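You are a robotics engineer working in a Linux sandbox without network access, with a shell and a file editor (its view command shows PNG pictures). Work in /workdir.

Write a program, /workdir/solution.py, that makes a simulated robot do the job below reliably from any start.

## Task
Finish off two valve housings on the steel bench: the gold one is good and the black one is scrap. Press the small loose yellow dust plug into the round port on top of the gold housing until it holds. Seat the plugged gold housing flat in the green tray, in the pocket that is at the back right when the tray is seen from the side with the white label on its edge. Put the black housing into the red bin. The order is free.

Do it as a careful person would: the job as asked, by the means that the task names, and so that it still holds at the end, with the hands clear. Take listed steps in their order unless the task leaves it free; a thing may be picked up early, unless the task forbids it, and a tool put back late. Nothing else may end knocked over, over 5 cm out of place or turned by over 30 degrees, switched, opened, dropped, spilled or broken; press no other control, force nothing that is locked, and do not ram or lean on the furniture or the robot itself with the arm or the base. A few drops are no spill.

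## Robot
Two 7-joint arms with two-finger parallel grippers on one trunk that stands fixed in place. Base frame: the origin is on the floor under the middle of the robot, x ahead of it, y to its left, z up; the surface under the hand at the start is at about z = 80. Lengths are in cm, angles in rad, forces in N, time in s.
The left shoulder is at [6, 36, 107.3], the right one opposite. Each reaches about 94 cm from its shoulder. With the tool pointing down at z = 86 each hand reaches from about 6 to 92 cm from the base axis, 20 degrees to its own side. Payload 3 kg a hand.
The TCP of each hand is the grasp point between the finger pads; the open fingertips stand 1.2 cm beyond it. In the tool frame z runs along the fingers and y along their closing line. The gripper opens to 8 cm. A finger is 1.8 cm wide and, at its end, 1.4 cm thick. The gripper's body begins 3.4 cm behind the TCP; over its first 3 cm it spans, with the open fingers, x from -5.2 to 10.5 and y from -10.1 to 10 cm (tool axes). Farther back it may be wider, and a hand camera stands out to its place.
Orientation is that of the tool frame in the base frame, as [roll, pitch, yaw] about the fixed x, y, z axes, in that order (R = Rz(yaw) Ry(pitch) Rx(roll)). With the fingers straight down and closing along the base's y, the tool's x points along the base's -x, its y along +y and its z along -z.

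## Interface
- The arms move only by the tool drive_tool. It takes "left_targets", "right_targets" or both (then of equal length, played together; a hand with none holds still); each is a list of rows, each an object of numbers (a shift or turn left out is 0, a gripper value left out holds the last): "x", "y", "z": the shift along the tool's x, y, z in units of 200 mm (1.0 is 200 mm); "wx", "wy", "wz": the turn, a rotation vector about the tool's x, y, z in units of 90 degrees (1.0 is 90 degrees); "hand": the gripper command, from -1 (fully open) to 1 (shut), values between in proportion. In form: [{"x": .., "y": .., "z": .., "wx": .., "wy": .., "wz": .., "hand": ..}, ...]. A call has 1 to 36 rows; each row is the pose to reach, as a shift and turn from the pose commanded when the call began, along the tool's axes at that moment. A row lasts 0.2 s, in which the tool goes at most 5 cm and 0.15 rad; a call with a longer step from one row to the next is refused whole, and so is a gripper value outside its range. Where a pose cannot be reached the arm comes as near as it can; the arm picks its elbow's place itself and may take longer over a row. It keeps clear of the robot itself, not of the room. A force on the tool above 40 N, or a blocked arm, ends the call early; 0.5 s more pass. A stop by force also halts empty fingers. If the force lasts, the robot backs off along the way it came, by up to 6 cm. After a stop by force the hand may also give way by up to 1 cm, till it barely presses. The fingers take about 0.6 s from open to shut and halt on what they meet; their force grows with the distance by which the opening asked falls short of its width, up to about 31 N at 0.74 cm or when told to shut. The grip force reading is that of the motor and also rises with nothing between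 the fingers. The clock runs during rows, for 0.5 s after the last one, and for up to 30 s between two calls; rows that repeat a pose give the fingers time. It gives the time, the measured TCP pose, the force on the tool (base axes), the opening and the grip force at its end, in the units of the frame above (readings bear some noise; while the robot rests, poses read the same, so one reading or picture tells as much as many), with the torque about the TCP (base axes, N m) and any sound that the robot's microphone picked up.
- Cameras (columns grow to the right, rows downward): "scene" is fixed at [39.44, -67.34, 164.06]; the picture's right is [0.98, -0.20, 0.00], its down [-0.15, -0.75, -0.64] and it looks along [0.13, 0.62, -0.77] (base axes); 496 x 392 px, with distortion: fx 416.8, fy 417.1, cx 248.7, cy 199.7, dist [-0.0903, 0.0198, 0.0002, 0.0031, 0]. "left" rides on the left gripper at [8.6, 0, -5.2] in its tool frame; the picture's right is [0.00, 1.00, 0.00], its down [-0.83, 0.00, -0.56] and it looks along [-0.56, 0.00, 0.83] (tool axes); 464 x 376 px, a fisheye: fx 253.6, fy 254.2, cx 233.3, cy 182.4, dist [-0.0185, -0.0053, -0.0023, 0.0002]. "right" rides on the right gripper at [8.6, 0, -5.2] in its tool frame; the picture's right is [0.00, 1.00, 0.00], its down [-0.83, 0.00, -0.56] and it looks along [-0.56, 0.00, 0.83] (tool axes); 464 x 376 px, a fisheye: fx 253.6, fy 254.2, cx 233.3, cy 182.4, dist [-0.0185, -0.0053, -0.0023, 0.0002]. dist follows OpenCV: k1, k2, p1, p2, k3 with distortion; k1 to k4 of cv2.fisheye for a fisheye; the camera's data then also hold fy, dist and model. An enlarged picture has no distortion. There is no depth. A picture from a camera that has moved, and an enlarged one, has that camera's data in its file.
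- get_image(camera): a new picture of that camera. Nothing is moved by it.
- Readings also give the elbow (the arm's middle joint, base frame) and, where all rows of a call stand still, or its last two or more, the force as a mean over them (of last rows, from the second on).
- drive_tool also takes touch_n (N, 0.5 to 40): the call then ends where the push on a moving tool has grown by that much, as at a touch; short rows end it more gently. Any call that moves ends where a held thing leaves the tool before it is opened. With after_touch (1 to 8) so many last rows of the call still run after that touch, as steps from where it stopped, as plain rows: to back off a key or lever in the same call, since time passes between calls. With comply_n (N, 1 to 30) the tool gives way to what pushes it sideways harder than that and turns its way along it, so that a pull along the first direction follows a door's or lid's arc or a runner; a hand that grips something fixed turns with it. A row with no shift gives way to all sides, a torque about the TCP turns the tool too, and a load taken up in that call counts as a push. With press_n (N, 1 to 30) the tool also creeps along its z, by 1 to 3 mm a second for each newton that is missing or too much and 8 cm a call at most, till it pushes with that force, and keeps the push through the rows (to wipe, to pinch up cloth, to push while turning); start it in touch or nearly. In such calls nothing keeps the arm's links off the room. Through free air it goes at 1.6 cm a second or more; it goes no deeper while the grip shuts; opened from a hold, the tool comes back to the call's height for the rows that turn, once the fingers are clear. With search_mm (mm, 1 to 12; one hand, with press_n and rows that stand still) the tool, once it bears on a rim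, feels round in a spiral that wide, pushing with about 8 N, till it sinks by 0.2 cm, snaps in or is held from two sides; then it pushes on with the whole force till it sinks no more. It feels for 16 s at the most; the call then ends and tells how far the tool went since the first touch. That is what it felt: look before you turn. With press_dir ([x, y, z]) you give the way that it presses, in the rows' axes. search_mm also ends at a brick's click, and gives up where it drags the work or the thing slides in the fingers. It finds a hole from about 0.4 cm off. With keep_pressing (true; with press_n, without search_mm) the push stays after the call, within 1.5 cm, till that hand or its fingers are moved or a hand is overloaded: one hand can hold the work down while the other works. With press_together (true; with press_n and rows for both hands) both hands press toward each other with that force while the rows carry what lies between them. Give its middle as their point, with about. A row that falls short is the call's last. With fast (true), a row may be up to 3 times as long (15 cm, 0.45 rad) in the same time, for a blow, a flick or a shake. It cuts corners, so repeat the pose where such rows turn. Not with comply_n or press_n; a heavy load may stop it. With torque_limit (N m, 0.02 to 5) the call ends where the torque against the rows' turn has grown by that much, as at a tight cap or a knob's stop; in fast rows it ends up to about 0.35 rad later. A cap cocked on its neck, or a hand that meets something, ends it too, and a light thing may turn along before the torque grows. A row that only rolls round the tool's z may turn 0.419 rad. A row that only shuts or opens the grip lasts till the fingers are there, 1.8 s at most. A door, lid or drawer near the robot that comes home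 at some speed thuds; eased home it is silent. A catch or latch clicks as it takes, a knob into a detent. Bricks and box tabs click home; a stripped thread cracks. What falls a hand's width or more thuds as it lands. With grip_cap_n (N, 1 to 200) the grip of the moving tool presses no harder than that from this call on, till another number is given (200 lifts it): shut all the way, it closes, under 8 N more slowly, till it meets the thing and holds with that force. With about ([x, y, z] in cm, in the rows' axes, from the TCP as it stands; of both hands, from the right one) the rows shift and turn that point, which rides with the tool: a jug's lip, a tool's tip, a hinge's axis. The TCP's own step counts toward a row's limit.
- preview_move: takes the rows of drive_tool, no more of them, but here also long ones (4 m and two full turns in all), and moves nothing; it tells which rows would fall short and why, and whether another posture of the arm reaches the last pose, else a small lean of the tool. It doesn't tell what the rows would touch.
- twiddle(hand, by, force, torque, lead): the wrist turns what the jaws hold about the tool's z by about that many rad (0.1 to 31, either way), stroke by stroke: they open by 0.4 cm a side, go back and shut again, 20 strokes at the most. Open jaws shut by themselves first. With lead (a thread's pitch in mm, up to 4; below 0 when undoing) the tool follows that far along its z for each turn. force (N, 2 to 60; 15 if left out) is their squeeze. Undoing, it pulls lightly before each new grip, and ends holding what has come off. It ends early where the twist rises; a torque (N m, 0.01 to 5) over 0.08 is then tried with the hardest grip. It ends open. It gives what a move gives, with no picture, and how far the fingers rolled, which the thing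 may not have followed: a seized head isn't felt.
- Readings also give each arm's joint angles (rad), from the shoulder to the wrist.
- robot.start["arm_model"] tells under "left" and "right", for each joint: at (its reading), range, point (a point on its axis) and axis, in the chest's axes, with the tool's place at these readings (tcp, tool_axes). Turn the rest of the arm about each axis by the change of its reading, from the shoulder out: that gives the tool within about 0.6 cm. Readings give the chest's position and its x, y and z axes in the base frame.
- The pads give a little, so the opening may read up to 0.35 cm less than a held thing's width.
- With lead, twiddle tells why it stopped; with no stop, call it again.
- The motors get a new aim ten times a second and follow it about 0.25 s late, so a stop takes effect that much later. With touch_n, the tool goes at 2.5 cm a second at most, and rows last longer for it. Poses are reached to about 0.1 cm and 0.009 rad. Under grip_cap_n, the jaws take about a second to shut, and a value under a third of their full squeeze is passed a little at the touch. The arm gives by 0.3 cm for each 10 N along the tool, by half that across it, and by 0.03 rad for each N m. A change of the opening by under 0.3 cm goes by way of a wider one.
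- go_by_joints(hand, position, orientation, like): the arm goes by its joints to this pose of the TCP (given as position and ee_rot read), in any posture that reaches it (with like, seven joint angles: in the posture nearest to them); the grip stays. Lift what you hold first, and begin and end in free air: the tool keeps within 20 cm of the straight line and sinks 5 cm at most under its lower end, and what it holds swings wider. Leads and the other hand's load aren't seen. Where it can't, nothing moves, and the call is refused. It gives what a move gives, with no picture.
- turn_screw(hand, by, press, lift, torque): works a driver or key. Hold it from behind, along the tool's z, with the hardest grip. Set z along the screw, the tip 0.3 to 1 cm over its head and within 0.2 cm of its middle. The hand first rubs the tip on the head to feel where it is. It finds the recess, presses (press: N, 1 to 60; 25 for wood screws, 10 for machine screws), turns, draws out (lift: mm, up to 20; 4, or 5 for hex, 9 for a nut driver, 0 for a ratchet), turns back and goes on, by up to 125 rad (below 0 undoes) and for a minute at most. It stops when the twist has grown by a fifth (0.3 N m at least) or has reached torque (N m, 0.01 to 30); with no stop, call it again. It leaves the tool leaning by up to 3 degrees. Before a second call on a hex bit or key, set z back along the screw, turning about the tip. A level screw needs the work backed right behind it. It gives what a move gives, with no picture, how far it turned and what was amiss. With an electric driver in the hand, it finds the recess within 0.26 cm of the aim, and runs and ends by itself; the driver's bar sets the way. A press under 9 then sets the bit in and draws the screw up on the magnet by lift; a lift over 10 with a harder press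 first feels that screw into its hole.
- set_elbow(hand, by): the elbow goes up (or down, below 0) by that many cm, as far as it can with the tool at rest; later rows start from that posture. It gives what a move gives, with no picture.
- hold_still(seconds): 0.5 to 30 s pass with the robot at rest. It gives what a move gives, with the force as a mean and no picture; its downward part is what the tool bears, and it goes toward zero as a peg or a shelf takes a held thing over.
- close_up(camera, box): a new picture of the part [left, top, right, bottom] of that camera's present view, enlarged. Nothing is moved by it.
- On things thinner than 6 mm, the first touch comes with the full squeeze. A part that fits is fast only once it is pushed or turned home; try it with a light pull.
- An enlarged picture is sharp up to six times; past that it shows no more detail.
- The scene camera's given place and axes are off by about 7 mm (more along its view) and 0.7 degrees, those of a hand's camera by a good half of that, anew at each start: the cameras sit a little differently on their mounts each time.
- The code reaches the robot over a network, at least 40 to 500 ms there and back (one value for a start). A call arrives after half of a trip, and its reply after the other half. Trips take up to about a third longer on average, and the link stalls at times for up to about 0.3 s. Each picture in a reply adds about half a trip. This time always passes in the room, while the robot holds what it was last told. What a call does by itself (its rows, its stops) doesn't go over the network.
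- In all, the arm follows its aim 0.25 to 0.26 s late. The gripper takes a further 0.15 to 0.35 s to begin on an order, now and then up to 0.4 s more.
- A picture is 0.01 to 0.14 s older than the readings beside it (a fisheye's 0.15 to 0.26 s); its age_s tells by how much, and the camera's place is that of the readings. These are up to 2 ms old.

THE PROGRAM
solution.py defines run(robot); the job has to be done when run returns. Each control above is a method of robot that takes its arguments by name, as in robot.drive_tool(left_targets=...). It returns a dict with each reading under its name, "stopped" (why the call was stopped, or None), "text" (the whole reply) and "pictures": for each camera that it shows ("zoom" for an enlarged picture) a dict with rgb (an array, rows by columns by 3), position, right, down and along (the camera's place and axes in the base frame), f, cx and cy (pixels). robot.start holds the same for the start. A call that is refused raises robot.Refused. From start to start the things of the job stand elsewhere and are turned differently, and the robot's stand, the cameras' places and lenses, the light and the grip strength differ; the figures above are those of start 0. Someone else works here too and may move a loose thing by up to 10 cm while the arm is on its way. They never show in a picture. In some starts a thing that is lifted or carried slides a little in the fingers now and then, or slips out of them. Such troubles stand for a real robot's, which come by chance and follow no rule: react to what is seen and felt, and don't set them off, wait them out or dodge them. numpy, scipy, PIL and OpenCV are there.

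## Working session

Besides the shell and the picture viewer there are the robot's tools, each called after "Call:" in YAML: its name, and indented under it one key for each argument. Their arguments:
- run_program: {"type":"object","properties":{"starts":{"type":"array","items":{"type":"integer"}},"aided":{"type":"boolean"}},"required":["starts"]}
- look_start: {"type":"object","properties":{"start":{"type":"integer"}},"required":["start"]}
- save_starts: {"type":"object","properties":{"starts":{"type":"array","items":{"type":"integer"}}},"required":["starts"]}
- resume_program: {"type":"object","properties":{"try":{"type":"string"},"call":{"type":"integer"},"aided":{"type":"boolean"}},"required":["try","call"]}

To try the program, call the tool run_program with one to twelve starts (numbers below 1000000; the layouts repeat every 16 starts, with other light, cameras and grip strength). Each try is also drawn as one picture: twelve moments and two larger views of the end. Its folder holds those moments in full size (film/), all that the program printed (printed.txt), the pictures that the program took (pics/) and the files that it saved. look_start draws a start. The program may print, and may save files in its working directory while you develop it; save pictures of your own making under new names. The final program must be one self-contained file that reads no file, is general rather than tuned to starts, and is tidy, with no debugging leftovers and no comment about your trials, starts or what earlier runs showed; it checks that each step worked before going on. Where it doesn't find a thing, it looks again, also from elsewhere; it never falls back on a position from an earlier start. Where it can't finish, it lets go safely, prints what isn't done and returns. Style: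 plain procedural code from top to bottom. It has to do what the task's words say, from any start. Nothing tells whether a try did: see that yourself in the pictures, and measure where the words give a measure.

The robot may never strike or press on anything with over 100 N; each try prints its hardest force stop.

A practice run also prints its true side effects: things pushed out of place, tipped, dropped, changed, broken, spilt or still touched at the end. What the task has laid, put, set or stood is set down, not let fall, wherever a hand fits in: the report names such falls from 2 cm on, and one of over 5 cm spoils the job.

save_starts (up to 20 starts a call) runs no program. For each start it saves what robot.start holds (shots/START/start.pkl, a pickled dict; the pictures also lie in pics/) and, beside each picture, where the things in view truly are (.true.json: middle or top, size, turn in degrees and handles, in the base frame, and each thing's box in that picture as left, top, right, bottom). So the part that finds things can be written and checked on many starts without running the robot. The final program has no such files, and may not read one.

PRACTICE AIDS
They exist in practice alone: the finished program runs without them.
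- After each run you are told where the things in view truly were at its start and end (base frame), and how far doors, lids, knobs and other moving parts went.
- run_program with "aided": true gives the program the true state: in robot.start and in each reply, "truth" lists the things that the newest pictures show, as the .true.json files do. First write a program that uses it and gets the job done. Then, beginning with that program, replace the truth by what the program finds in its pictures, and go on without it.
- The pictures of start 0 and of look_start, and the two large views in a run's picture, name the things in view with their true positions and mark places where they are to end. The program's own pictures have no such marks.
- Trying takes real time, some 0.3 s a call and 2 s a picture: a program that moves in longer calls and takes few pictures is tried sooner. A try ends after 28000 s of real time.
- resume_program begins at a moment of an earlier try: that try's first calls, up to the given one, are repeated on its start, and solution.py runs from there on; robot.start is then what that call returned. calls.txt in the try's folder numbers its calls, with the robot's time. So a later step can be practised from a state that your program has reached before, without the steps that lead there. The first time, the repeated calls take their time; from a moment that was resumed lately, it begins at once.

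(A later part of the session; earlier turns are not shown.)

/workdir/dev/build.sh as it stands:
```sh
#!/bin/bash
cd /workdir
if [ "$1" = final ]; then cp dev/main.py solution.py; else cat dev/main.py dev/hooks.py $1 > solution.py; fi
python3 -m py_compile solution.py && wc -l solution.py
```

```bash
cd /workdir && sed -n 1,420p dev/main.py
```

```text
"""Plug the gold valve housing, seat it in the green tray, and put the black housing into the red bin.

Things are found by colour in the hand cameras and located by fitting the outline of their shape to
enlarged pictures. Lengths are in cm and angles in degrees; poses are 4 x 4 matrices in the base frame.
A step that fails raises RuntimeError; the hand then lets go safely and the step begins with a new look.
"""
import itertools

import cv2
import numpy as np
from numpy.linalg import inv, norm
from scipy.ndimage import distance_transform_edt, map_coordinates
from scipy.spatial.transform import Rotation


# ---------------------------------------------------------------- geometry

def frame(position=(0, 0, 0), rotation=np.eye(3)):
    pose = np.eye(4)
    pose[:3, :3], pose[:3, 3] = rotation, position
    return pose


def shift(x, y, z):
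    return frame((x, y, z))


def turn(axis, degrees):
    return frame(rotation=Rotation.from_euler(axis, degrees, degrees=True).as_matrix())


def twist(vector):
    """Pose from three shifts and a rotation vector in rad."""
    return frame(vector[:3], cv2.Rodrigues(np.array(vector[3:6], float))[0])


def lifted(pose, height):
    return shift(0, 0, height) @ pose


def apply(pose, points):
    return np.asarray(points, float) @ pose[:3, :3].T + pose[:3, 3]


def unit(vector):
    return vector / max(norm(vector), 1e-9)


def grid(xs, ys, zs):
    return np.stack(np.meshgrid(xs, ys, zs, indexing="ij"), -1).reshape(-1, 3).astype(float)


def hand_pose(position, yaw, tilt=0, roll=0):
    """Fingers down, the camera toward the robot at yaw 0; a positive tilt raises the camera."""
    return frame(position) @ turn("z", yaw) @ turn("y", 180 + tilt) @ turn("x", roll)


def block(length, width, bottom, top, radius=0.0, at=(0, 0)):
    """Corners of a box with rounded upright edges."""
    arc = np.radians(np.linspace(0, 90, 5 if radius else 1))
    corner = np.column_stack([length / 2 - radius + radius * np.cos(arc), width / 2 - radius + radius * np.sin(arc)])
    ring = np.vstack([corner * signs for signs in itertools.product((1, -1), repeat=2)]) + at
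    return np.vstack([np.column_stack([ring, np.full(len(ring), z)]) for z in (bottom, top)])


def drum(lower, upper, bottom, top):
    """Corners of an upright cone frustum with these two diameters."""
    arc = np.linspace(0, 2 * np.pi, 24, endpoint=False)
    return np.vstack([np.column_stack([size / 2 * np.cos(arc), size / 2 * np.sin(arc), np.full(24, z)])
                      for size, z in ((lower, bottom), (upper, top))])


def skin(profile, y_from, y_to, spacing=0.9):
    """Points on the surface of a polygon in x and z that is drawn out along y."""
    profile = np.array(profile, float)
    rim = np.vstack([np.linspace(a, b, int(norm(b - a) / spacing) + 1, endpoint=False)
                     for a, b in zip(profile, np.roll(profile, -1, axis=0))])
    inner = (rim[::2] + profile.mean(axis=0)) / 2
    ys = np.linspace(y_from, y_to, int((y_to - y_from) / spacing) + 2)
    return np.vstack([np.insert(rim, 1, y, axis=1) for y in ys] + [np.insert(inner, 1, y, axis=1) for y in ys[[0, -1]]])


def box_skin(corners):
    (x0, y0, z0), (x1, y1, z1) = corners.min(axis=0), corners.max(axis=0)
    return skin([(x0, z0), (x1, z0), (x1, z1), (x0, z1)], y0, y1)


def as_boxes(pose, parts):
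    """Each part as (base-to-box transform, low corner, high corner)."""
    into = inv(pose)
    return [(into, part.min(axis=0), part.max(axis=0)) for part in parts]


def distance_to(boxes, points):
    """Smallest signed distance between the points and the boxes."""
    least = np.inf
    for into, low, high in boxes:
        local = apply(into, points)
        out = np.maximum(low - local, local - high)
        least = min(least, (norm(np.maximum(out, 0), axis=1) + np.minimum(out.max(axis=1), 0)).min())
    return least


def crossed(boxes, eye, points, depth=1.0):
    """Which sight lines from the eye to the points (or depth times as far) meet a box."""
    hit = np.zeros(len(points), bool)
    for into, low, high in boxes:
        origin = apply(into, eye)
        rays = apply(into, points) - origin + 1e-9
        a, b = (low - origin) / rays, (high - origin) / rays
        enter, leave = np.minimum(a, b).max(axis=1), np.maximum(a, b).min(axis=1)
        hit |= (enter < leave) & (leave > 0) & (enter < depth)
    return hit


# ---------------------------------------------------------------- shapes, each about its own middle

HOUSING_SIZE = np.array([5.98, 2.78, 2.1])
HOUSING = [block(5.98, 2.78, -1.05, 1.05, 0.3)]
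MARKING = np.vstack([grid(np.linspace(0.3, 0.75, 8), np.linspace(-0.3, 0.6, 14), [1.05]),
                     grid(np.linspace(0.95, 1.6, 6), np.linspace(-0.1, 0.5, 6), [1.05])])
PLUG = [drum(0.72, 0.86, -1.03, -0.46), drum(1.49, 1.49, -0.46, -0.24),
        drum(1.18, 1.18, -0.24, 0.95), drum(1.35, 1.35, 0.95, 1.03)]
PLUG_SEAT = shift(-1.3, -0.2, 1.61)       # the plug, pressed home, in the housing's frame
PLUG_STEM = 0.57
PLUGGED_HOUSING = HOUSING + [apply(PLUG_SEAT, part) for part in PLUG[1:]]

TRAY = [block(19.0, 14.4, -0.8, 0.8)]     # the label is on the -y edge and the pocket floors lie at z = 0
POCKETS = [(4.7, 3.6), (-4.7, 3.6), (4.7, -3.6), (-4.7, -3.6)]
SEAT = shift(*POCKETS[0], 1.05)           # a housing in the back right pocket, in the tray's frame

BIN = [block(1.0, 23.4, -6.2, 6.2, at=(6.95, 0)), block(1.0, 23.4, -6.2, 6.2, at=(-6.95, 0)),
       block(14.9, 1.6, -6.2, 6.2, at=(0, 10.9)), block(14.9, 1.0, -6.2, 0.2, at=(0, -11.2)),
       block(14.9, 23.4, -6.2, -5.8)]     # side walls, back wall, low front wall, floor
BIN_FLOOR, BIN_RIM = -5.8, 6.2

# For each thing: the hand that handles it, its colour, its area seen from above (cm2), how far an edge may
# lie off its outline, how far a first guess may be off, and the ways it can rest with the yaws to try.
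FLAT, ON_SIDE, ON_END = np.eye(4), turn("x", 90), turn("y", 90)
BOX_RESTS = [(rest, range(0, 180, 30)) for rest in (FLAT, ON_SIDE, ON_END)]
THINGS = {
    "gold housing": dict(hand="left", colour="yellow", area=(7, 50), slack=0.06, reach=1.2, rests=BOX_RESTS),
    "black housing": dict(hand="right", colour="black", area=(7, 50), slack=0.06, reach=1.2, rests=BOX_RESTS),
    "plug": dict(hand="left", colour="yellow", area=(0.8, 7), slack=0.05, reach=0.6,
                 rests=[(FLAT, [0]), (turn("x", 180), [0]), (turn("y", 93), range(0, 360, 30))]),
    "tray": dict(hand="left", colour="green", area=(130, 450), slack=0.15, reach=2.5,
                 rests=[(FLAT, range(0, 180, 15))]),
    "bin": dict(hand="right", colour="red", area=(200, 1100), slack=0.35, reach=4.0,
                rests=[(FLAT, range(0, 360, 15))]),
}

# How freely a fit may shift (cm) and turn (rad) a thing, and how far a camera may sit off its mount.
RESTING = (5, 5, 0.03, 0.003, 0.003, 0.5)
LOOSE = (5, 5, 1.5, 0.3, 0.3, 0.5)
BETWEEN_PADS = (0.15, 0.04, 0.15, 0.01, 0.15, 0.01)
MOUNT_SPREAD = (0.4, 0.4, 0.5, 0.007, 0.007, 0.007)

# ---------------------------------------------------------------- the robot

SIDE = {"left": 1, "right": -1}
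OTHER = {"left": "right", "right": "left"}
FINGERTIP = 1.2
PALM = block(4.4, 20.4, -16.0, -3.4)
HAND_SKIN = np.vstack([
    box_skin(PALM),
    box_skin(block(2.4, 3.6, -9.0, -4.6, at=(-4.1, 0))),
    skin([(9.35, -5.0), (7.4, -6.5), (9.2, -9.0), (11.3, -7.4)], -1.4, 1.4),
    skin([(7.8, -7.2), (2.2, -9.4), (2.6, -10.5), (8.2, -8.3)], -0.8, 0.8),
    *[drum(size, size, z, z - 1) for size, z in ((6.4, -8.9), (9, -11), (9, -13), (9, -15), (10, -18), (10, -22))],
])
ARM_RADIUS = 6.0
PARKED = {"left": hand_pose((46, 40, 116), 0), "right": hand_pose((46, -44, 116), 0)}
LOOKOUTS = {
    "left": [hand_pose((55, 10, 114), 0, 15), hand_pose((46, -2, 112), -20, 28), hand_pose((68, 4, 110), -90, 25),
             hand_pose((52, 26, 112), 0, 15)],
    "right": [hand_pose((55, -28, 114), 0, 15), hand_pose((48, -4, 112), 20, 28), hand_pose((64, -10, 112), 90, 25),
              hand_pose((54, -44, 116), 0, 25)],
}
CLUTTER_CORNER, CLUTTER_CELL, CLUTTER_CELLS = np.array([20.0, -75.0, 81.0]), 1.5, (60, 95, 24)

state = {}


# ---------------------------------------------------------------- what is known of the bench

def shape(name):
    if name == "gold housing":
        return PLUGGED_HOUSING if state["plugged"] else HOUSING
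    return {"black housing": HOUSING, "plug": PLUG, "tray": TRAY, "bin": BIN}[name]


def obstacles(skip=()):
    """Boxes round the things whose place is known, with the parts that sit in the tray."""
    boxes = []
    for name, pose in state["known"].items():
        if name not in skip:
            boxes += as_boxes(pose, shape(name))
        if name == "tray" and name not in skip:
            boxes += as_boxes(pose, [block(6.4, 3.2, 0, 3.8, at=pocket) for pocket in state["filled"]])
    return boxes


def fingers(opening):
    return [block(width, thick, bottom, top, at=(0, side * (opening / 2 + out + thick / 2)))
            for side in (1, -1)
            for width, thick, out, bottom, top in ((1.8, 1.5, 0, -1.0, FINGERTIP), (2.1, 2.3, 0.4, -3.4, -1.0))]


def arm_joints(hand, pose):
    """Shoulder, elbow and wrist of an elbow-up arm with its tool at this pose."""
    shoulder = np.array([6, 36 * SIDE[hand], 107.3])
    flange, axis = apply(pose, (0, 0, -21)), pose[:3, 2]
    elbow = shoulder + (0, 0, 20)
    for _ in range(3):
        back = elbow - flange
        wrist = flange + 8.8 * unit(back - axis * (back @ axis))
        span, line = norm(wrist - shoulder), unit(wrist - shoulder)
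        along = (32.7 ** 2 - 39.3 ** 2 + span ** 2) / (2 * span)
        elbow = shoulder + along * line + np.sqrt(max(32.7 ** 2 - along ** 2, 0)) * unit((0, 0, 1) - line * line[2])
    return shoulder, elbow, wrist


def strain(hand, pose):
    """0 for an easy pose, growing toward the arm's stretch and the wrist's stop; infinite out of reach."""
    shoulder, _, wrist = arm_joints(hand, pose)
    x, y, _ = apply(inv(pose), wrist)
    roll = abs((np.degrees(np.arctan2(y, x)) + 45 * SIDE[hand] + 180) % 360 - 180)
    stretch = norm(wrist - shoulder)
    if stretch > 70.8 or roll > 155:
        return np.inf
    return max(0, stretch - 67) / 2 + max(0, roll - 120) / 20


def clearance(hand, pose, opening, skip=(), load=None):
    """Room (cm) between the hand, with its load, and the known things or the bench; and the room to clutter."""
    _, elbow, wrist = arm_joints(hand, pose)
    forearm = wrist + np.outer([0, 8, 16], unit(elbow - wrist))
    body = apply(pose, HAND_SKIN)
    tips = apply(pose, np.vstack([box_skin(part) for part in fingers(opening)] + ([] if load is None else [load])))
    points, boxes = np.vstack([body, tips]), obstacles(skip)
    room = min(distance_to(boxes, points), distance_to(boxes, forearm) - ARM_RADIUS,
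               body[:, 2].min() - state["bench"], wrist[2] - ARM_RADIUS - state["bench"])
    cells = ((points - CLUTTER_CORNER) / CLUTTER_CELL).T
    return room, map_coordinates(state["clutter"], cells, order=1, mode="nearest").min()


def awkwardness(hand, pose, opening, skip=(), load=None, least=0.4, wanted=2.0):
    """Cost of working at this pose; infinite where it is out of reach or has under the least room."""
    cost = strain(hand, pose)
    if cost == np.inf:
        return cost
    room, free = clearance(hand, pose, opening, skip, load)
    return np.inf if room < least else cost + 2 * max(0, wanted - room) + max(0, 2.5 - free)


def cheapest(options, failure):
    """The value of the cheapest of these (cost, value) pairs."""
    cost, value = min(options, key=lambda option: option[0], default=(np.inf, None))
    if cost == np.inf:
        raise RuntimeError(failure)
    return value


# ---------------------------------------------------------------- moving

def call(control, **arguments):
    reply = getattr(state["robot"], control)(**arguments)
    state["readings"].update(reply)
    return reply


def tool(hand):
    readings = state["readings"]
    return frame(readings[hand + "_position"], Rotation.from_euler("xyz", readings[hand + "_ee_rot"]).as_matrix())


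def width(hand):
    return state["readings"][hand + "_gripper_width"]


def middle_yaw(hand, position):
    """The yaw at which the wrist is halfway between its stops."""
    return np.degrees(np.arctan2(position[1] - 36 * SIDE[hand], position[0] - 6)) - 45 * SIDE[hand]


def coordinates(hand, pose):
    """Position, yaw, tilt and roll; the yaw is counted so that the wrist never has to pass its stop."""
    yaw, tilt, roll = Rotation.from_matrix((turn("y", 180) @ pose)[:3, :3]).as_euler("ZYX", degrees=True)
    middle = middle_yaw(hand, pose[:3, 3])
    return np.r_[pose[:3, 3], middle + (-yaw - middle + 180) % 360 - 180, tilt, roll]


def turning(hand, start, goal):
    return norm((coordinates(hand, goal) - coordinates(hand, start))[3:])


def between(hand, start, goal, step, angle):
    a, b = coordinates(hand, start), coordinates(hand, goal)
    count = int(max(norm((b - a)[:3]) / step, norm((b - a)[3:]) / angle)) + 1
    return [hand_pose(c[:3], *c[3:]) for c in np.linspace(a, b, count + 1)[1:]]


def check_hold(hand):
    held = state["held"][hand]
    if held and width(hand) < held["width"] - 0.45:
        state["held"][hand] = None
        raise RuntimeError(f"the {held['name']} slipped out of the fingers")


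def drive(hand, poses, **options):
    """Plays the poses as rows and comes to rest; gives the reason if the arm was stopped on the way."""
    poses = list(poses) + [poses[-1]] * 2
    while poses:
        count = len(poses) if len(poses) <= 24 else 20
        into, rows = inv(tool(hand)), []
        for pose in poses[:count]:
            step = into @ pose
            values = np.r_[step[:3, 3] / 20, Rotation.from_matrix(step[:3, :3]).as_rotvec() / (np.pi / 2)]
            rows.append(dict(zip(("x", "y", "z", "wx", "wy", "wz"), values.tolist())))
        stopped = call("drive_tool", **{hand + "_targets": rows}, **options)["stopped"]
        check_hold(hand)
        if stopped:
            return stopped
        poses = poses[count:]
    return None


def move(hand, *goals):
    """Goes straight from goal to goal, more slowly with a load, and checks that it got there."""
    step, angle = (2.0, 6.0) if state["held"][hand] else (4.0, 7.0)
    stops = [tool(hand), *goals]
    stopped = drive(hand, [pose for a, b in zip(stops, goals) for pose in between(hand, a, b, step, angle)])
    if stopped or norm(tool(hand)[:3, 3] - goals[-1][:3, 3]) > 1.5 or turning(hand, tool(hand), goals[-1]) > 5:
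        raise RuntimeError(f"the {hand} hand did not get to its goal ({stopped})")


def settle(hand, goal, tolerance=0.1):
    """Corrects the small error that a move leaves."""
    for _ in range(5):
        if norm(tool(hand)[:3, 3] - goal[:3, 3]) < tolerance and turning(hand, tool(hand), goal) < 0.6:
            return
        move(hand, goal)


def feel(hand, goal, step=0.4, force=4):
    """Goes slowly to the goal and stops at a touch; tells whether there was one."""
    return drive(hand, between(hand, tool(hand), goal, step, 3.0), touch_n=force) is not None


def travel(hand, goal):
    """Goes to the goal by the lowest way that keeps the hand and its load clear of everything."""
    start, held = tool(hand), state["held"][hand]
    load = np.vstack([apply(held["pose"], box_skin(part)) for part in shape(held["name"])]) if held else None
    ends = np.array([clearance(hand, pose, width(hand), load=load) for pose in (start, goal)])
    needed = np.minimum(ends.min(axis=0) - 0.25, 1.5)
    level = max(start[2, 3], goal[2, 3])
    ways = [[goal]] + [[lifted(start, level + rise - start[2, 3]), lifted(goal, level + rise - goal[2, 3]), goal]
                       for rise in (0, 1, 2, 3, 5, 7, 9, 11, 13, 16, 20)]
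    fallback = None
    for way in ways:
        poses = [pose for a, b in zip([start] + way, way) for pose in between(hand, a, b, 1.5, 8)]
        rooms = np.min([clearance(hand, pose, width(hand), load=load) for pose in poses], axis=0)
        if (rooms >= needed).all():
            return move(hand, *way)
        if rooms[0] >= needed[0]:
            fallback = way
    if fallback is None:
        raise RuntimeError(f"the {hand} hand has no free way")
    return move(hand, *fallback)


def set_opening(hand, opening):
    call("drive_tool", **{hand + "_targets": [{"hand": 1 - opening / 4}] * 2})


def park(hand):
    if norm(tool(hand)[:3, 3] - PARKED[hand][:3, 3]) > 3:
        travel(hand, PARKED[hand])


# ---------------------------------------------------------------- pictures

def make_view(hand, picture):
    """A picture with its colour cast removed and its camera's and tool's poses."""
    left, _, right = np.linalg.svd(np.column_stack([picture["right"], picture["down"], picture["along"]]))
    given = frame(picture["position"], left @ right)
    return dict(picture, hand=hand, given=given, tool=tool(hand), opening=width(hand), tints={},
                rgb=picture["rgb"].astype(np.float32) / state["white"][hand])


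def camera(view, mount=None):
    return view["given"] @ twist(state["mount"][view["hand"]] if mount is None else mount)


def project(view, points, mount=None):
    pose = camera(view, mount)
    local = (np.asarray(points, float) - pose[:3, 3]) @ pose[:3, :3]
    if view.get("model") == "fisheye":
        radius = np.hypot(local[..., 0], local[..., 1]) + 1e-9
        angle = np.minimum(np.arctan2(radius, local[..., 2]), 1.5)
        scale = angle * np.polyval(np.r_[view["dist"][::-1], 1], angle ** 2) / radius
    else:
        scale = 1 / np.maximum(local[..., 2], 0.5)
    return local[..., :2] * scale[..., None] * (view["f"], view.get("fy", view["f"])) + (view["cx"], view["cy"])


def sample(image, pixels, outside=0.0):
    return map_coordinates(image, [pixels[..., 1], pixels[..., 0]], order=1, cval=outside)


def tint(view, colour):
    """Per pixel: about 1 for that colour and 0 for bare steel; 'black' is a darkness on a log scale."""
    if colour not in view["tints"]:
        red, green, blue = np.moveaxis(view["rgb"], -1, 0)
        level = view["rgb"].max(axis=-1) + 20
        value = {"yellow": (np.minimum(red, green) - blue) / level / 0.45,
                 "green": (green - np.maximum(red, blue)) / level / 0.3,
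                 "red": (red - np.maximum(green, blue)) / level / 0.5,
                 "any": np.ptp(view["rgb"], axis=-1) / level / 0.5,
                 "black": np.log(275 / level) / 0.9}[colour]
```

```bash
cd /workdir && sed -n 420,1100p dev/main.py
```

```text
                 "black": np.log(275 / level) / 0.9}[colour]
        view["tints"][colour] = cv2.GaussianBlur(value, (0, 0), 0.8)
    return view["tints"][colour]


def wide_view(hand):
    return make_view(hand, state["robot"].get_image(camera=hand)["pictures"][hand])


def close_view(hand, points, margin=0.8):
    """An enlarged picture of these points and a margin (cm) round them."""
    lens = state["lens"][hand]
    lens = dict(lens, given=tool(hand) @ inv(lens["tool"]) @ lens["given"])
    rows, columns = lens["rgb"].shape[:2]
    pixels = project(lens, points)
    margin *= lens["f"] / norm(np.mean(points, axis=0) - lens["given"][:3, 3])
    half = int(np.clip(np.ptp(pixels, axis=0).max() / 2 + margin, 39, rows / 2 - 1))
    u, v = np.clip((pixels.min(axis=0) + pixels.max(axis=0)) / 2, half, (columns - 1 - half, rows - 1 - half))
    box = [int(u) - half, int(v) - half, int(u) + half, int(v) + half]
    return make_view(hand, state["robot"].close_up(camera=hand, box=box)["pictures"]["zoom"])


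def corners(name, pose):
    return apply(pose, np.vstack(shape(name)))


def hidden(view, points, name=None):
    """Which points can't be made out: off the picture, behind something, or against the hand or a like colour."""
    rows, columns = view["rgb"].shape[:2]
    pixels, eye = project(view, points), camera(view)[:3, 3]
    masks = as_boxes(view["tool"], [PALM] + fingers(view["opening"]))
    held = state["held"][view["hand"]]
    if held and held["name"] != name:
        masks += as_boxes(view["tool"] @ held["pose"], shape(held["name"]))
    for other, pose in state["known"].items():
        if name and other != name and THINGS[other]["colour"] == THINGS[name]["colour"]:
            masks += as_boxes(pose, shape(other))
    masks = [(into, low - 0.08, high + 0.08) for into, low, high in masks]
    return ((pixels < 5).any(axis=1) | (pixels > (columns - 6, rows - 6)).any(axis=1)
            | crossed(masks, eye, points, np.inf) | crossed(obstacles([name]), eye, points, 0.985))


# ---------------------------------------------------------------- fitting a shape's outline to pictures

def outline(view, parts, pose):
    """Points along the outline of these convex parts (in their frame) and its outward normals in the picture."""
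    filled = np.zeros(view["rgb"].shape[:2], np.uint8)
    points, normals = [], []
    for part in parts:
        pixels = np.clip(project(view, apply(pose, part)), -3000, 3000)
        order = cv2.convexHull(pixels.astype(np.float32), returnPoints=False)[:, 0]
        cv2.fillConvexPoly(filled, np.round(pixels[order] * 16).astype(np.int32), 1, shift=4)
        order = np.r_[order, order[0]]
        sides = np.diff(pixels[order], axis=0)
        lengths = norm(sides, axis=1) + 1e-9
        marks = np.r_[0, np.cumsum(lengths)]
        places = np.linspace(0, marks[-1], int(np.clip(marks[-1] / 5, 24, 250)) + 2)[1:-1]
        side = np.searchsorted(marks, places) - 1
        share = ((places - marks[side]) / lengths[side])[:, None]
        points.append(part[order[side]] * (1 - share) + part[order[side + 1]] * share)
        normals.append(sides[side, ::-1] * (1, -1) / lengths[side, None])
    points, normals = np.vstack(points), np.vstack(normals)
    outer = sample(filled, np.round(project(view, apply(pose, points)) + 2 * normals)) == 0
    return points[outer], normals[outer]


def find_edges(view, name, parts, pose, reach):
    """Looks across the outline, this far (cm) to either side, for the place where the thing's colour ends."""
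    points, normals = outline(view, parts, pose)
    seen = ~hidden(view, apply(pose, points), name)
    points, normals = points[seen], normals[seen]
    scale = view["f"] / norm(pose[:3, 3] - camera(view)[:3, 3])
    span = int(np.clip(reach * scale, 3, 70))
    steps = np.arange(-span - 3, span + 4)
    pixels = project(view, apply(pose, points))
    lines = np.clip(pixels[:, None] + steps[:, None] * normals[:, None], 0, np.array(view["rgb"].shape[1::-1]) - 1)
    profile = sample(tint(view, THINGS[name]["colour"]), lines)
    drop = profile[:, :-4] - profile[:, 4:]
    best = 1 + np.argmax(drop[:, 1:-1] * (1 - 0.3 * np.abs(steps[3:-3]) / span), axis=1)
    before, peak, after = (drop[np.arange(len(best)), best + k] for k in (-1, 0, 1))
    offsets = steps[best + 2] + np.clip(0.5 * (before - after) / np.minimum(before - 2 * peak + after, -1e-6), -1, 1)
    return dict(view=view, points=points, normals=normals, pixels=pixels + offsets[:, None] * normals,
                offsets=offsets, clear=peak > 0.2, span=span, scale=scale, share=seen.mean())


def fit(name, pose, views, freedom, reach, axes=np.eye(3), parts=None, mount_too=False, least_seen=0.3):
    """Moves a pose, and the camera's mount if asked, until the outline lies on the edges in the views.

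    Gives the pose and, for the worst view, the share of the visible outline that has an edge on it.
    """
    parts, hand, slack = parts or shape(name), views[0]["hand"], THINGS[name]["slack"]
    pivot = frame(pose[:3, 3], axes)
    local = inv(pivot) @ pose
    count = 12 if mount_too else 6
    stiffness = 1 / np.r_[freedom, MOUNT_SPREAD][:count] ** 2
    values = np.r_[np.zeros(6), state["mount"][hand]]

    def misses(trial):
        moved = pivot @ twist(trial) @ local
        return np.concatenate([((project(e["view"], apply(moved, e["points"]), trial[6:]) - e["pixels"])
                                * e["normals"]).sum(axis=1) for e in edges])

    for distance in np.geomspace(max(reach, 2 * slack), 1.5 * slack, 7):
        edges = [find_edges(view, name, parts, pose, distance) for view in views]
        weights = np.concatenate([e["clear"] * 60 / max(len(e["clear"]), 60) for e in edges])
        widths = np.concatenate([np.full(len(e["clear"]), max(1.0, e["span"] / 4)) for e in edges])
        base = misses(values)
        slopes = np.column_stack([(misses(values + 1e-4 * np.eye(12)[k]) - base) / 1e-4 for k in range(count)])
        change = np.zeros(count)
        for softness in (4, 2, 1, 1):
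            trust = weights / (1 + ((base + slopes @ change) / (softness * widths)) ** 2)
            change = -np.linalg.solve(slopes.T @ (slopes * trust[:, None]) + np.diag(stiffness),
                                      slopes.T @ (trust * base) + stiffness * values[:count])
        values[:count] += change
        pose = pivot @ twist(values) @ local
        state["mount"][hand] = values[6:].copy()
    edges = [find_edges(view, name, parts, pose, 2.5 * slack) for view in views]
    return pose, min(np.mean(e["clear"] & (np.abs(e["offsets"]) < max(1.2, slack * e["scale"])))
                     if e["share"] > least_seen else 0.0 for e in edges)


def fit_resting(name, pose, views, reach):
    """Fits a thing as it rested, or, where that explains the pictures badly, at any height and lean."""
    spins = name != "plug" or abs(pose[2, 2]) < 0.9
    resting = fit(name, pose, views, np.r_[RESTING[:5], RESTING[5] if spins else 1e-3], reach)
    if resting[1] > 0.85 or name in ("tray", "bin"):
        return resting
    loose = fit(name, resting[0], views, np.r_[LOOSE[:5], LOOSE[5] if spins else 1e-3], reach / 2)
    return loose if loose[1] > max(resting[1] + 0.15, 0.75) else resting


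# ---------------------------------------------------------------- finding things

def blobs(view, name, height):
    """Middles of the patches that have the thing's colour and size, on a plane at this height."""
    cell, colour = 0.15, THINGS[name]["colour"]
    xs, ys = np.arange(25, 100, cell), np.arange(-70, 50, cell)
    points = grid(xs, ys, [height])
    image = sample(tint(view, colour), project(view, points), 3.0 * (colour == "black")).reshape(len(xs), len(ys))

    def disc(diameter):
        return cv2.getStructuringElement(cv2.MORPH_ELLIPSE, (int(diameter / cell) | 1,) * 2)

    if colour == "black":
        image = cv2.morphologyEx(image, cv2.MORPH_CLOSE, disc(1.4))
        image = cv2.morphologyEx(image, cv2.MORPH_TOPHAT, disc(6.0))
    mask = (image > 0.5).astype(np.uint8)
    if name == "plug" and "gold housing" in state["known"]:
        gold = as_boxes(state["known"]["gold housing"], [HOUSING[0] * 1.06])
        mask[mask > 0] = ~crossed(gold, camera(view)[:3, 3], points[mask.ravel() > 0], np.inf)
    elif name != "plug":
        mask = cv2.morphologyEx(mask, cv2.MORPH_CLOSE, disc(0.8))
    mask = cv2.morphologyEx(mask, cv2.MORPH_OPEN, disc(0.6 if name == "plug" else 1.5))
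    _, _, stats, middles = cv2.connectedComponentsWithStats(mask)
    low, high = THINGS[name]["area"]
    found = [np.array([xs[0] + cell * row, ys[0] + cell * column, height])
             for (column, row), area in zip(middles[1:], stats[1:, cv2.CC_STAT_AREA] * cell ** 2) if low < area < high]
    return [point for point in found if not hidden(view, point[None], name)[0]]


def best_guess(name, middle, view):
    """Tries each way the thing can rest on the sight line through this point; gives the best pose and its score."""
    eye, guesses = camera(view)[:3, 3], []
    rests = THINGS[name]["rests"]
    if name == "gold housing" and state["plugged"]:
        rests = [(rest, range(0, 360, 30)) for rest in (FLAT, ON_SIDE, turn("x", -90), ON_END, turn("y", -90))]
    for rest, yaws in rests:
        height = state["bench"] - corners(name, rest)[:, 2].min()
        place = eye + (middle - eye) * (height - eye[2]) / (middle[2] - eye[2])
        guesses += [fit(name, frame(place) @ turn("z", yaw) @ rest, [view], RESTING, THINGS[name]["reach"])
                    for yaw in yaws]
    guesses.sort(key=lambda guess: -guess[1])
    return max([fit_resting(name, pose, [view], THINGS[name]["reach"] / 2) for pose, _ in guesses[:3]] + guesses[:1],
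               key=lambda guess: guess[1])


def facing(view, pose, point, normal):
    """Cosine between a face's normal and the way from it to the camera."""
    return unit(camera(view)[:3, 3] - apply(pose, point)) @ pose[:3, :3] @ normal


def marking_contrast(view, pose):
    """How much whiter the top face is where the code is printed than on the port's side."""
    if facing(view, pose, (0, 0, 1.05), (0, 0, 1)) < 0.25:
        return 0.0
    printed, plain = (sample(tint(view, "yellow"), project(view, apply(pose, MARKING * signs)))
                      for signs in ((1, 1, 1), (-1, -1, 1)))
    return plain.mean() - printed.mean()


def label_evidence(view, pose):
    """1 if the tray's -y edge shows the label, -1 if it shows none, 0 if it can't be seen."""
    middle, beside = (apply(pose, grid(xs, [-7.2], np.linspace(-0.35, 0.35, 4)))
                      for xs in (np.linspace(-2.3, 2.3, 20), [-8, -6.5, -5, 5, 6.5, 8]))
    if facing(view, pose, (0, -7.2, 0), (0, -1, 0)) < 0.2 or hidden(view, middle, "tray").mean() > 0.3:
        return 0
    green_middle, green_beside = (np.median(sample(tint(view, "green"), project(view, points)))
                                  for points in (middle, beside))
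    return 0 if green_beside < 0.35 else 1 if green_middle < 0.5 * green_beside else -1


def filled_pockets(view, pose):
    """The pockets whose inside does not look like the tray's plain top."""
    def colours(points):
        pixels = project(view, apply(pose, points))
        return np.column_stack([sample(view["rgb"][..., k], pixels) for k in range(3)])

    plain = np.median(colours(grid(np.linspace(-8, 8, 17), [-0.5, 0.5], [0.8])), axis=0)
    inside = grid(np.linspace(-2.5, 2.5, 11), np.linspace(-1, 1, 7), [1.5])
    return [pocket for pocket in POCKETS
            if np.mean(norm(colours(inside + (*pocket, 0)) - plain, axis=1) > 0.4 * norm(plain)) > 0.55]


def oriented(name, pose, view):
    """Settles what an outline leaves open: where the port is and where the label is. None if the view can't."""
    if name == "tray":
        poses = [pose, pose @ turn("z", 180)]
        first, second = (label_evidence(view, option) for option in poses)
        if first == second:
            return None
        pose = poses[int(second > first)]
        state["filled"] = [pocket for pocket in filled_pockets(view, pose) if pocket != POCKETS[0]]
    elif name == "gold housing":
        poses = [pose] + [pose @ turn(axis, 180) for axis in "xyz"]
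        contrasts = [marking_contrast(view, option) for option in poses]
        if max(contrasts) > 0.12:
            return poses[int(np.argmax(contrasts))]
        return pose if state["plugged"] else None
    return pose


def spot(hand, name):
    """Looks for a thing from where the hand is; notes its pose and gives the picture of it, or None."""
    height = state["bench"] - np.vstack(shape(name))[:, 2].min()
    extent = grid(*[(-1, 1)] * 3) * np.abs(np.vstack(shape(name))).max(axis=0)[[0, 0, 2]]
    best = (0.7, None, None)
    middles = blobs(wide_view(hand), name, height)
    for middle in sorted(middles, key=lambda point: norm(point[:2] - (52, 0)))[:8]:
        view = close_view(hand, middle + extent * ((1.6, 1.6, 1) if name == "bin" else 1), 1.5)
        pose, score = best_guess(name, middle, view)
        pose = oriented(name, pose, view) if score > best[0] else None
        if pose is not None:
            best = (score, pose, view)
        if best[0] > 0.88:
            break
    if best[1] is not None:
        state["known"][name] = best[1]
    return best[2]


def find(name):
    """Finds a thing afresh, from one lookout after another; gives the picture in which it was found."""
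    hand = THINGS[name]["hand"]
    state["known"].pop(name, None)
    for index, lookout in enumerate(LOOKOUTS[hand] * 2):
        if index:
            park(OTHER[hand])
        if norm(tool(hand)[:3, 3] - lookout[:3, 3]) > 1.5:
            travel(hand, lookout)
        view = spot(hand, name)
        if view is not None:
            return view
    raise RuntimeError(f"the {name} is nowhere to be seen")


def confirm(hand, name, reach=0.7):
    """Measures a known thing again from where the hand is; tells how far it is off, or None if it is gone."""
    before = state["known"][name]
    pose, score = fit_resting(name, before, [close_view(hand, corners(name, before))], reach)
    if score < 0.65:
        return None
    state["known"][name] = pose
    return norm(corners(name, pose) - corners(name, before), axis=1).max()


def view_pose(hand, name, yaws, tilts, distance, aim=(0, 0)):
    """A free pose with a clear sight of a thing; the first of the yaws and tilts are liked best."""
    lens = state["lens"][hand]
    mount = inv(lens["tool"]) @ lens["given"]
    target = apply(mount, unit(np.r_[aim, 1.0]) * distance)
    pose, options = state["known"][name], []
    for (i, yaw), (j, tilt), back in itertools.product(enumerate(yaws), enumerate(tilts), (0, 5, 10)):
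        goal = hand_pose(pose[:3, 3], yaw, tilt) @ frame(-target - back * unit(target - mount[:3, 3]))
        unseen = crossed(obstacles([name]), (goal @ mount)[:3, 3], corners(name, lifted(pose, 0.5)), 0.97).mean()
        cost = awkwardness(hand, goal, width(hand), least=2.0, wanted=3.0)
        options.append((cost + 0.4 * i + 0.6 * j + 0.15 * back + 10 * unseen, goal))
< truncated lines 287-302 >
... 5, 1.0, RESTING[3:]], 1.4)
        if score > 0.65:
            views.append(view)
            pose, score = fit(name, pose, views, freedom, 1.4, mount_too=True)
            state["known"][name] = pose
    if len(views) < 4 or score < 0.65:
        state["mount"][hand] = before
        raise RuntimeError(f"the views of the {name} do not agree")
    state["bench"] = corners(name, pose)[:, 2].min()
    state["calibrated"].add(hand)


def map_clutter(views):
    """Distance to whatever else stands on the bench: the space that looks coloured from every side."""
    points = CLUTTER_CORNER + CLUTTER_CELL * grid(*[np.arange(count) for count in CLUTTER_CELLS])
    coloured, plain = np.zeros(len(points)), np.zeros(len(points))
    for view in views:
        seen = ~hidden(view, points)
        rays = points - camera(view)[:3, 3]
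        other = sample(tint(view, "any"), project(view, points)) > 0.55
        other &= ~crossed(obstacles(), camera(view)[:3, 3], points, np.inf) & (rays[:, 2] < -5)
        coloured += seen & other
        plain += seen & ~other
    solid = ((coloured >= 2) & (plain == 0)).reshape(CLUTTER_CELLS)
    solid = np.maximum.accumulate(solid[..., ::-1], axis=2)[..., ::-1]
    if solid.any():
        state["clutter"] = (distance_transform_edt(~solid) - 0.5) * CLUTTER_CELL


def survey(robot):
    """Takes the first look round: colour cast, the things of the job, and what else stands in the way."""
    views = []
    for hand in SIDE:
        picture = robot.start["pictures"][hand]
        steel = picture["rgb"][20:150, 80:380].reshape(-1, 3).astype(np.float32)
        steel = steel[(steel.max(axis=1) < 240) & (steel.min(axis=1) > 0.6 * steel.max(axis=1) + 10)]
        state["white"][hand] = np.median(steel / steel.mean(axis=1, keepdims=True), axis=0)
        state["lens"][hand] = make_view(hand, picture)
        views.append(state["lens"][hand])
    for hand in ("right", "left"):
        move(hand, LOOKOUTS[hand][0])
    for hand in SIDE:
        views.append(wide_view(hand))
    for name in ("bin", "tray", "gold housing", "black housing", "plug"):
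        spot(THINGS[name]["hand"], name)
    map_clutter(views)


# ---------------------------------------------------------------- gripping and letting go

def pinch(place, yaw, tilt):
    """The tool pose whose fingertips' middle is at this place."""
    return hand_pose(place, yaw, tilt) @ shift(0, 0, -FINGERTIP)


def measure_load(hand):
    """Measures where the held thing now sits between the pads."""
    held = state["held"][hand]
    view = close_view(hand, corners(held["name"], tool(hand) @ held["pose"]), 0.5)
    pose, score = fit(held["name"], view["tool"] @ held["pose"], [view], BETWEEN_PADS, 0.6,
                      axes=view["tool"][:3, :3], least_seen=0.1)
    if score < 0.55:
        raise RuntimeError(f"the {held['name']} can't be made out in the fingers")
    held["pose"] = inv(view["tool"]) @ pose
    return held["pose"]


def pick_up(hand, name, choose_grip):
    """Grips a thing as choose_grip() says: (tool pose in the thing's frame, opening, width of the thing)."""
    for _ in range(4):
        grip, opening, size = choose_grip()
        set_opening(hand, opening)
        travel(hand, lifted(state["known"][name] @ grip, 5))
        off = confirm(hand, name)
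        if off is not None and off < 1.0:
            goal = state["known"][name] @ grip
            move(hand, lifted(goal, 3))
            touched = feel(hand, lifted(goal, 0.3))
            off = None if touched else confirm(hand, name, 0.4)
            if off is not None and off < 0.4:
                break
            move(hand, lifted(tool(hand), 5))
        if off is None:
            set_opening(hand, 8)
            find(name)
    else:
        raise RuntimeError(f"the {name} does not stay where it was seen")
    settle(hand, state["known"][name] @ grip)
    set_opening(hand, size + 0.7)
    set_opening(hand, 0)
    if abs(width(hand) - size) > 0.45:
        raise RuntimeError(f"the fingers closed to {width(hand):.1f} cm, not on the {name}")
    origin = state["known"].pop(name)
    pose = inv(tool(hand)) @ origin
    pose[1, 3] = inv(grip)[1, 3]
    state["held"][hand] = dict(name=name, pose=pose, width=width(hand), origin=origin)


def release(hand, rise=5):
    """Opens the fingers, notes where the thing was left, and lifts the hand off it."""
    held, state["held"][hand] = state["held"][hand], None
    set_opening(hand, min(8, width(hand) + 1.8))
    if held:
        state["known"][held["name"]] = tool(hand) @ held["pose"]
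    move(hand, lifted(tool(hand), rise))


def let_go(hand):
    """After a failure: sets a held thing back where it came from and takes the hand up and away."""
    held = state["held"][hand]
    if held:
        goal = held["origin"] @ inv(held["pose"])
        move(hand, lifted(tool(hand), 1))
        travel(hand, lifted(goal, 2))
        feel(hand, lifted(goal, -0.5), 0.15)
    if held or tool(hand)[2, 3] < state["bench"] + 20:
        release(hand)
    set_opening(hand, 8)


# ---------------------------------------------------------------- the plug

def plug_grip():
    """From above for a standing plug; for a lying one, slanted so that the stem can be turned down."""
    pose, options = state["known"]["plug"], []
    if pose[2, 2] > 0.9:
        for yaw in range(-180, 180, 15):
            grip = pinch((0, 0, -0.1), yaw, 0)
            cost = awkwardness("left", pose @ grip, 4, ["plug"]) + turning("left", tool("left"), pose @ grip) / 180
            options.append((cost, (grip, 4.0, 1.18)))
    return cheapest(options, "there is no free grip on the plug")


def plug_over_port(spin, height):
    """The tool pose that holds the plug, turned by spin about its axis, this high above its seat."""
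    seat = state["known"]["gold housing"] @ PLUG_SEAT @ shift(0, 0, height) @ turn("z", spin)
    return seat @ inv(state["held"]["left"]["pose"])


def plug_holds():
    """A light pull on the plug: if it holds, the housing rises with it."""
    pose = state["known"]["gold housing"]
    start = tool("left")
    move("left", lifted(start, 0.5))
    rise = tool("left")[2, 3] - start[2, 3]
    view = close_view("left", corners("gold housing", pose))
    pose = start @ state["held"]["left"]["pose"]
    feel("left", lifted(start, -0.1), 0.1, 3)
    return True


def press_plug():
    """Presses the loose plug into the port of the gold housing."""
    find("plug")
    if state["known"]["gold housing"][2, 2] < 0.97:
        raise RuntimeError("the gold housing does not lie flat with its port up")
    pick_up("left", "plug", plug_grip)
    move("left", lifted(tool("left"), 2.8))
    for force in (16, 22, 28, 28):
        measure_load("left")
        spin = cheapest([(awkwardness("left", plug_over_port(spin, 0), 3, ["gold housing"])
                          + turning("left", tool("left"), plug_over_port(spin, 0)) / 180, spin)
                         for spin in range(0, 360, 15)], "there is no room to press the plug in")
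        travel("left", plug_over_port(spin, PLUG_STEM + 2.0))
        off = confirm("left", "gold housing")
        if off is None:
            if spot("left", "gold housing") is None:
                raise RuntimeError("the gold housing is not where it was")
            continue
        measure_load("left")
        move("left", plug_over_port(spin, PLUG_STEM + 0.5))
        settle("left", plug_over_port(spin, PLUG_STEM + 0.25), 0.05)
        way = -tool("left")[:3, :3].T @ state["known"]["gold housing"][:3, 2]
        reply = call("drive_tool", left_targets=[{}] * 5, press_n=force, search_mm=3, press_dir=way.tolist())
        check_hold("left")
        if "snap" in reply["text"]:
            break
        move("left", lifted(tool("left"), 2.5))
    else:
        raise RuntimeError("the plug does not snap into the port")
    release("left")
    del state["known"]["plug"]
    state["plugged"] = True
    if confirm("left", "gold housing") is None:
        raise RuntimeError("the plugged housing can't be made out")


# ---------------------------------------------------------------- the gold housing

def pocket_pose(grip, height=0.0):
    """The better of the two tool poses that seat the housing in its pocket, with its cost."""
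    options = []
    for yaw in (0, 180):
        goal = state["known"]["tray"] @ SEAT @ turn("z", yaw) @ grip
        cost = awkwardness("left", goal, 7.6, ["gold housing"], least=0.05, wanted=0.2)
        options.append((cost + strain("left", lifted(goal, 5)), goal))
    return min(options, key=lambda option: option[0])


def gold_grip():
    """By the two ends, above the depth of a pocket, and slanted as far as the reach to the pocket needs."""
    pose, options = state["known"]["gold housing"], []
    for yaw, tilt in itertools.product((90, -90), (0, 8, 15, 22, 28, 34, -10, -20)):
        grip = pinch((0, 0, 0.9 * abs(np.sin(np.radians(tilt))) - 0.03), yaw, tilt)
        cost, goal = pocket_pose(grip)
        cost += awkwardness("left", pose @ grip, 8, ["gold housing"]) + strain("left", lifted(pose @ grip, 5))
        cost += abs(tilt) / (15 if tilt > 0 else 6) + turning("left", pose @ grip, goal) / 180
        options.append((cost, (grip, 8.0, HOUSING_SIZE[0])))
    return cheapest(options, "there is no grip on the gold housing that reaches its pocket")


def is_seated(pose):
    local = inv(state["known"]["tray"] @ SEAT) @ pose
    return (np.abs(local[:3, 3]) < (0.5, 0.5, 0.25)).all() and local[2, 2] > 0.997 and abs(local[0, 0]) > 0.98


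def seat_housing():
    """Seats the plugged gold housing in the back right pocket of the tray."""
    find("tray")
    find("gold housing")
    if not is_seated(state["known"]["gold housing"]):
        pick_up("left", "gold housing", gold_grip)
        move("left", lifted(tool("left"), 2.8))
        for _ in range(4):
            goal = cheapest([pocket_pose(inv(measure_load("left")))], "the pocket is out of reach with this grip")
            travel("left", lifted(goal, 2.0))
            if confirm("left", "tray") is None:
                raise RuntimeError("the tray is not where it was")
            goal = cheapest([pocket_pose(inv(measure_load("left")))], "the pocket is out of reach with this grip")
            if norm(goal[:2, 3] - tool("left")[:2, 3]) > 1.5:
                continue
            settle("left", lifted(goal, 1.2))
            feel("left", lifted(goal, -0.4), 0.15)
            if tool("left")[2, 3] < goal[2, 3] + 0.35:
                break
            move("left", lifted(goal, 2.0))
        else:
            raise RuntimeError("the gold housing does not go into its pocket")
        release("left")
    if confirm("left", "gold housing") is None or not is_seated(state["known"]["gold housing"]):
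        raise RuntimeError("the gold housing does not sit flat in its pocket")


# ---------------------------------------------------------------- the black housing

def black_grip():
    """Across the housing near one end and slanted, so that its other end hangs low under an upright hand."""
    pose, options = state["known"]["black housing"], []
    up = int(np.argmax(np.abs(pose[2, :3])))
    along, across = [axis for axis in range(3) if axis != up]
    x, z = np.eye(3)[along], np.eye(3)[up] * np.sign(pose[2, up])
    upright = frame(rotation=np.column_stack([x, np.cross(z, x), z]))
    length, size, height = HOUSING_SIZE[[along, across, up]]
    for yaw, (tilt, cost) in itertools.product((0, 180), ((-28, 0), (-20, 1.5), (-10, 3), (0, 4), (15, 6))):
        place = (-(length / 2 - 1.1) * (tilt < 0), 0, height / 2 - 1.35)
        grip = upright @ turn("z", yaw) @ pinch(place, 0, tilt)
        cost += awkwardness("right", pose @ grip, size + 2.6, ["black housing"], wanted=1.5)
        options.append((cost + strain("right", lifted(pose @ grip, 5)), (grip, size + 2.6, size)))
    return cheapest(options, "there is no free grip on the black housing")


def bin_pose():
    """The lowest tool pose in the bin. The hand is wider than the bin, so a wall goes between it and its camera."""
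    options = []
    for yaw, side in ((0, -1), (180, 1)):
        goal = state["known"]["bin"] @ hand_pose((side * 2.8, -2.4, BIN_RIM - 8.3), yaw)
        cost = awkwardness("right", goal, 4.6, least=-0.3, wanted=0) + strain("right", lifted(goal, 15))
        options.append((cost + turning("right", tool("right"), goal) / 180, goal))
    return cheapest(options, "the bin is out of reach")


def is_in_bin(pose):
    return (np.abs(apply(inv(state["known"]["bin"]), pose[:3, 3])) < (6.5, 10.8, 6.0)).all()


def scrap_housing():
    """Sets the black housing down in the bin."""
    find("bin")
    find("black housing")
    if not is_in_bin(state["known"]["black housing"]):
        bin_pose()
        pick_up("right", "black housing", black_grip)
        move("right", lifted(tool("right"), 3))
        for _ in range(3):
            travel("right", lifted(bin_pose(), 14.5))
            off = confirm("right", "bin", 1.5)
            if off is None and spot("right", "bin") is None:
                raise RuntimeError("the bin is not where it was")
            if off is not None and off < 1.5:
                break
        else:
            raise RuntimeError("the bin does not stay where it was seen")
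        goal = bin_pose()
        settle("right", lifted(goal, 14))
        if feel("right", lifted(goal, 1.2), 0.5) or not feel("right", goal, 0.15):
            print("no floor")
        release("right", 14)
        find("black housing")
    if not is_in_bin(state["known"]["black housing"]):
        raise RuntimeError("the black housing is not in the bin")


# ---------------------------------------------------------------- the job

def run(robot):
    state.update(robot=robot, readings=dict(robot.start), known={}, filled=[], plugged=False, bench=80.0,
                 held={hand: None for hand in SIDE}, mount={hand: np.zeros(6) for hand in SIDE},
                 white={}, lens={}, calibrated=set(), clutter=np.full(CLUTTER_CELLS, 99.0))
    steps = {"press the plug into the gold housing": ("left", press_plug),
             "seat the gold housing in the tray": ("left", seat_housing),
             "put the black housing into the bin": ("right", scrap_housing)}
    survey(robot)
    for _ in range(2):
        for text, (hand, step) in list(steps.items()):
            if step is seat_housing and not state["plugged"]:
                continue
            try:
                park(OTHER[hand])
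                if hand not in state["calibrated"]:
                    calibrate("gold housing" if hand == "left" else "black housing")
                step()
                del steps[text]
            except (RuntimeError, robot.Refused) as trouble:
                print(f"Could not yet {text}: {trouble}")
                let_go(hand)
    for hand in SIDE:
        park(hand)
    print("Not done: " + "; ".join(steps) if steps else "The job is done.")
```

```bash
cd /workdir && sed -n 700,725p dev/main.py; dev/build.sh
```

```text
    pose, options = state["known"][name], []
    for (i, yaw), (j, tilt), back in itertools.product(enumerate(yaws), enumerate(tilts), (0, 5, 10)):
        goal = hand_pose(pose[:3, 3], yaw, tilt) @ frame(-target - back * unit(target - mount[:3, 3]))
        unseen = crossed(obstacles([name]), (goal @ mount)[:3, 3], corners(name, lifted(pose, 0.5)), 0.97).mean()
        cost = awkwardness(hand, goal, width(hand), least=2.0, wanted=3.0)
        options.append((cost + 0.4 * i + 0.6 * j + 0.15 * back + 10 * unseen, goal))
    return cheapest(options, f"there is no free place from which to see the {name}")


def calibrate(name):
    """Measures how a hand's camera sits on its mount, and the bench's height, from views round a housing."""
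    hand = THINGS[name]["hand"]
    views = [find(name)]
    pose, before = state["known"][name], state["mount"][hand]
    park(OTHER[hand])
    freedom = np.r_[5, 5, 0.5, RESTING[3:]]
    for offset, tilt, distance, aim in ((95, 10, 24, (0, -0.3)), (35, -10, 22, (-0.3, -0.1)),
                                        (-35, 10, 19, (0.3, 0)), (-95, 28, 22, (0, 0))):
        yaw = middle_yaw(hand, pose[:3, 3]) + SIDE[hand] * offset
        travel(hand, view_pose(hand, name, (yaw, yaw + 20, yaw - 20), (tilt, 20, 32), distance, aim))
        view = close_view(hand, corners(name, pose), 1.6)
        alone, score = fit(name, pose, [view], np.r_[5, 5, 1.0, RESTING[3:]], 1.4)
        if score > 0.65:
            views.append(view)
            pose, score = fit(name, pose, views, freedom, 1.4, mount_too=True)
            state["known"][name] = pose
1113 solution.py
```

Call:
run_program:
  starts: [0]
  aided: true

```text
start 0: the program ran to its end; ended at 170 s after 111 calls; force stops 0; side effects: none; picture: runs/008_start0/film.png
truly, at the start (base frame, cm): valve housing middle [64.8, 8.2, 81.1], turned -96.0 degrees; green tray fourth pocket top [79.6, 5.2, 80.8], turned -92.0 degrees; valve housing middle [62.6, -5.6, 81.1], turned 95.0 degrees; reject bin top [56.1, -29.0, 80.4], turned -45.0 degrees; code reader middle [77.4, -19.9, 88.3], turned -160.0 degrees; dust plug middle [54.0, 18.0, 81.0], turned -90.0 degrees; reject bin middle [56.1, -29.0, 86.2], turned -45.0 degrees; valve housing middle [72.5, 27.2, 81.9], turned -89.0 degrees; dust plug middle [79.8, 15.9, 83.5], turned -92.0 degrees; valve housing middle [72.3, 36.6, 81.9], turned -89.0 degrees; valve housing middle [80.0, 14.6, 81.9], turned -92.0 degrees; valve housing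 middle [79.7, 27.4, 81.9], turned -89.0 degrees; part tray middle [76.2, 10.0, 80.8], turned -92.0 degrees; part tray middle [76.0, 32.0, 80.8], turned -89.0 degrees; sponge middle [76.0, -9.0, 81.6]; cell lamp switch middle [74.5, 48.2, 86.7], turned to 90.0 degrees (shut 0.0, open 90.0)
truly, at the end (base frame, cm): valve housing middle [64.8, 8.2, 81.1], turned -96.0 degrees; green tray fourth pocket top [79.6, 5.2, 80.8], turned -92.0 degrees; valve housing middle [56.4, -32.5, 81.5], turned 135.0 degrees; reject bin top [56.1, -29.0, 80.4], turned -45.0 degrees; reject bin middle [56.1, -29.0, 86.2], turned -45.0 degrees; cell lamp switch middle [74.5, 48.2, 86.7], turned to 90.0 degrees (shut 0.0, open 90.0); valve housing middle [72.3, 36.6, 81.9], turned -89.0 degrees; start button middle [74.5, 53.2, 86.2], slid to -0.0 (shut 0.0, open 0.4); reset button middle [74.5, 57.8, 86.2], slid to -0.0 (shut 0.0, open 0.4); valve housing middle [72.5, 27.2, 81.9], turned -89.0 degrees
truly, parts that move: cell lamp switch turns from 0 (shut) to 90 (open) degrees: 90 at the start, 90 to 90 on the way, 90 at the end; test button slides from 0 (shut) to 4 (open) mm: -0 at the start, -0 to -0 on the way, -0 at the end; parts scale tare button slides from 0 (shut) to 2 (open) mm: -0 at the start, -0 to -0 on the way, -0 at the end; start button slides from 0 (shut) to 4 (open) mm: -0 at the start, -0 to -0 on the way, -0 at the end; gauge plunger slides from 0 (shut) to 29 (open) mm: -0 at the start, -0 to -0 on the way, -0 at the end; tools drawer slides from 0 (shut) to 400 (open) mm: 0 at the start, 0 to 0 on the way, 0 at the end; ultrasonic bath timer knob turns from 0 (shut) to 270 (open) degrees: 0 at the start, 0 to 0 on the way, 0 at the end; spares drawer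 slides from 0 (shut) to 400 (open) mm: 0 at the start, 0 to 0 on the way, 0 at the end
73s Could not yet seat the gold housing in the tray: there is no grip on the gold housing that reaches its pocket
150s no floor
164s Could not yet seat the gold housing in the tray: there is no grip on the gold housing that reaches its pocket
170s Not done: seat the gold housing in the tray
```

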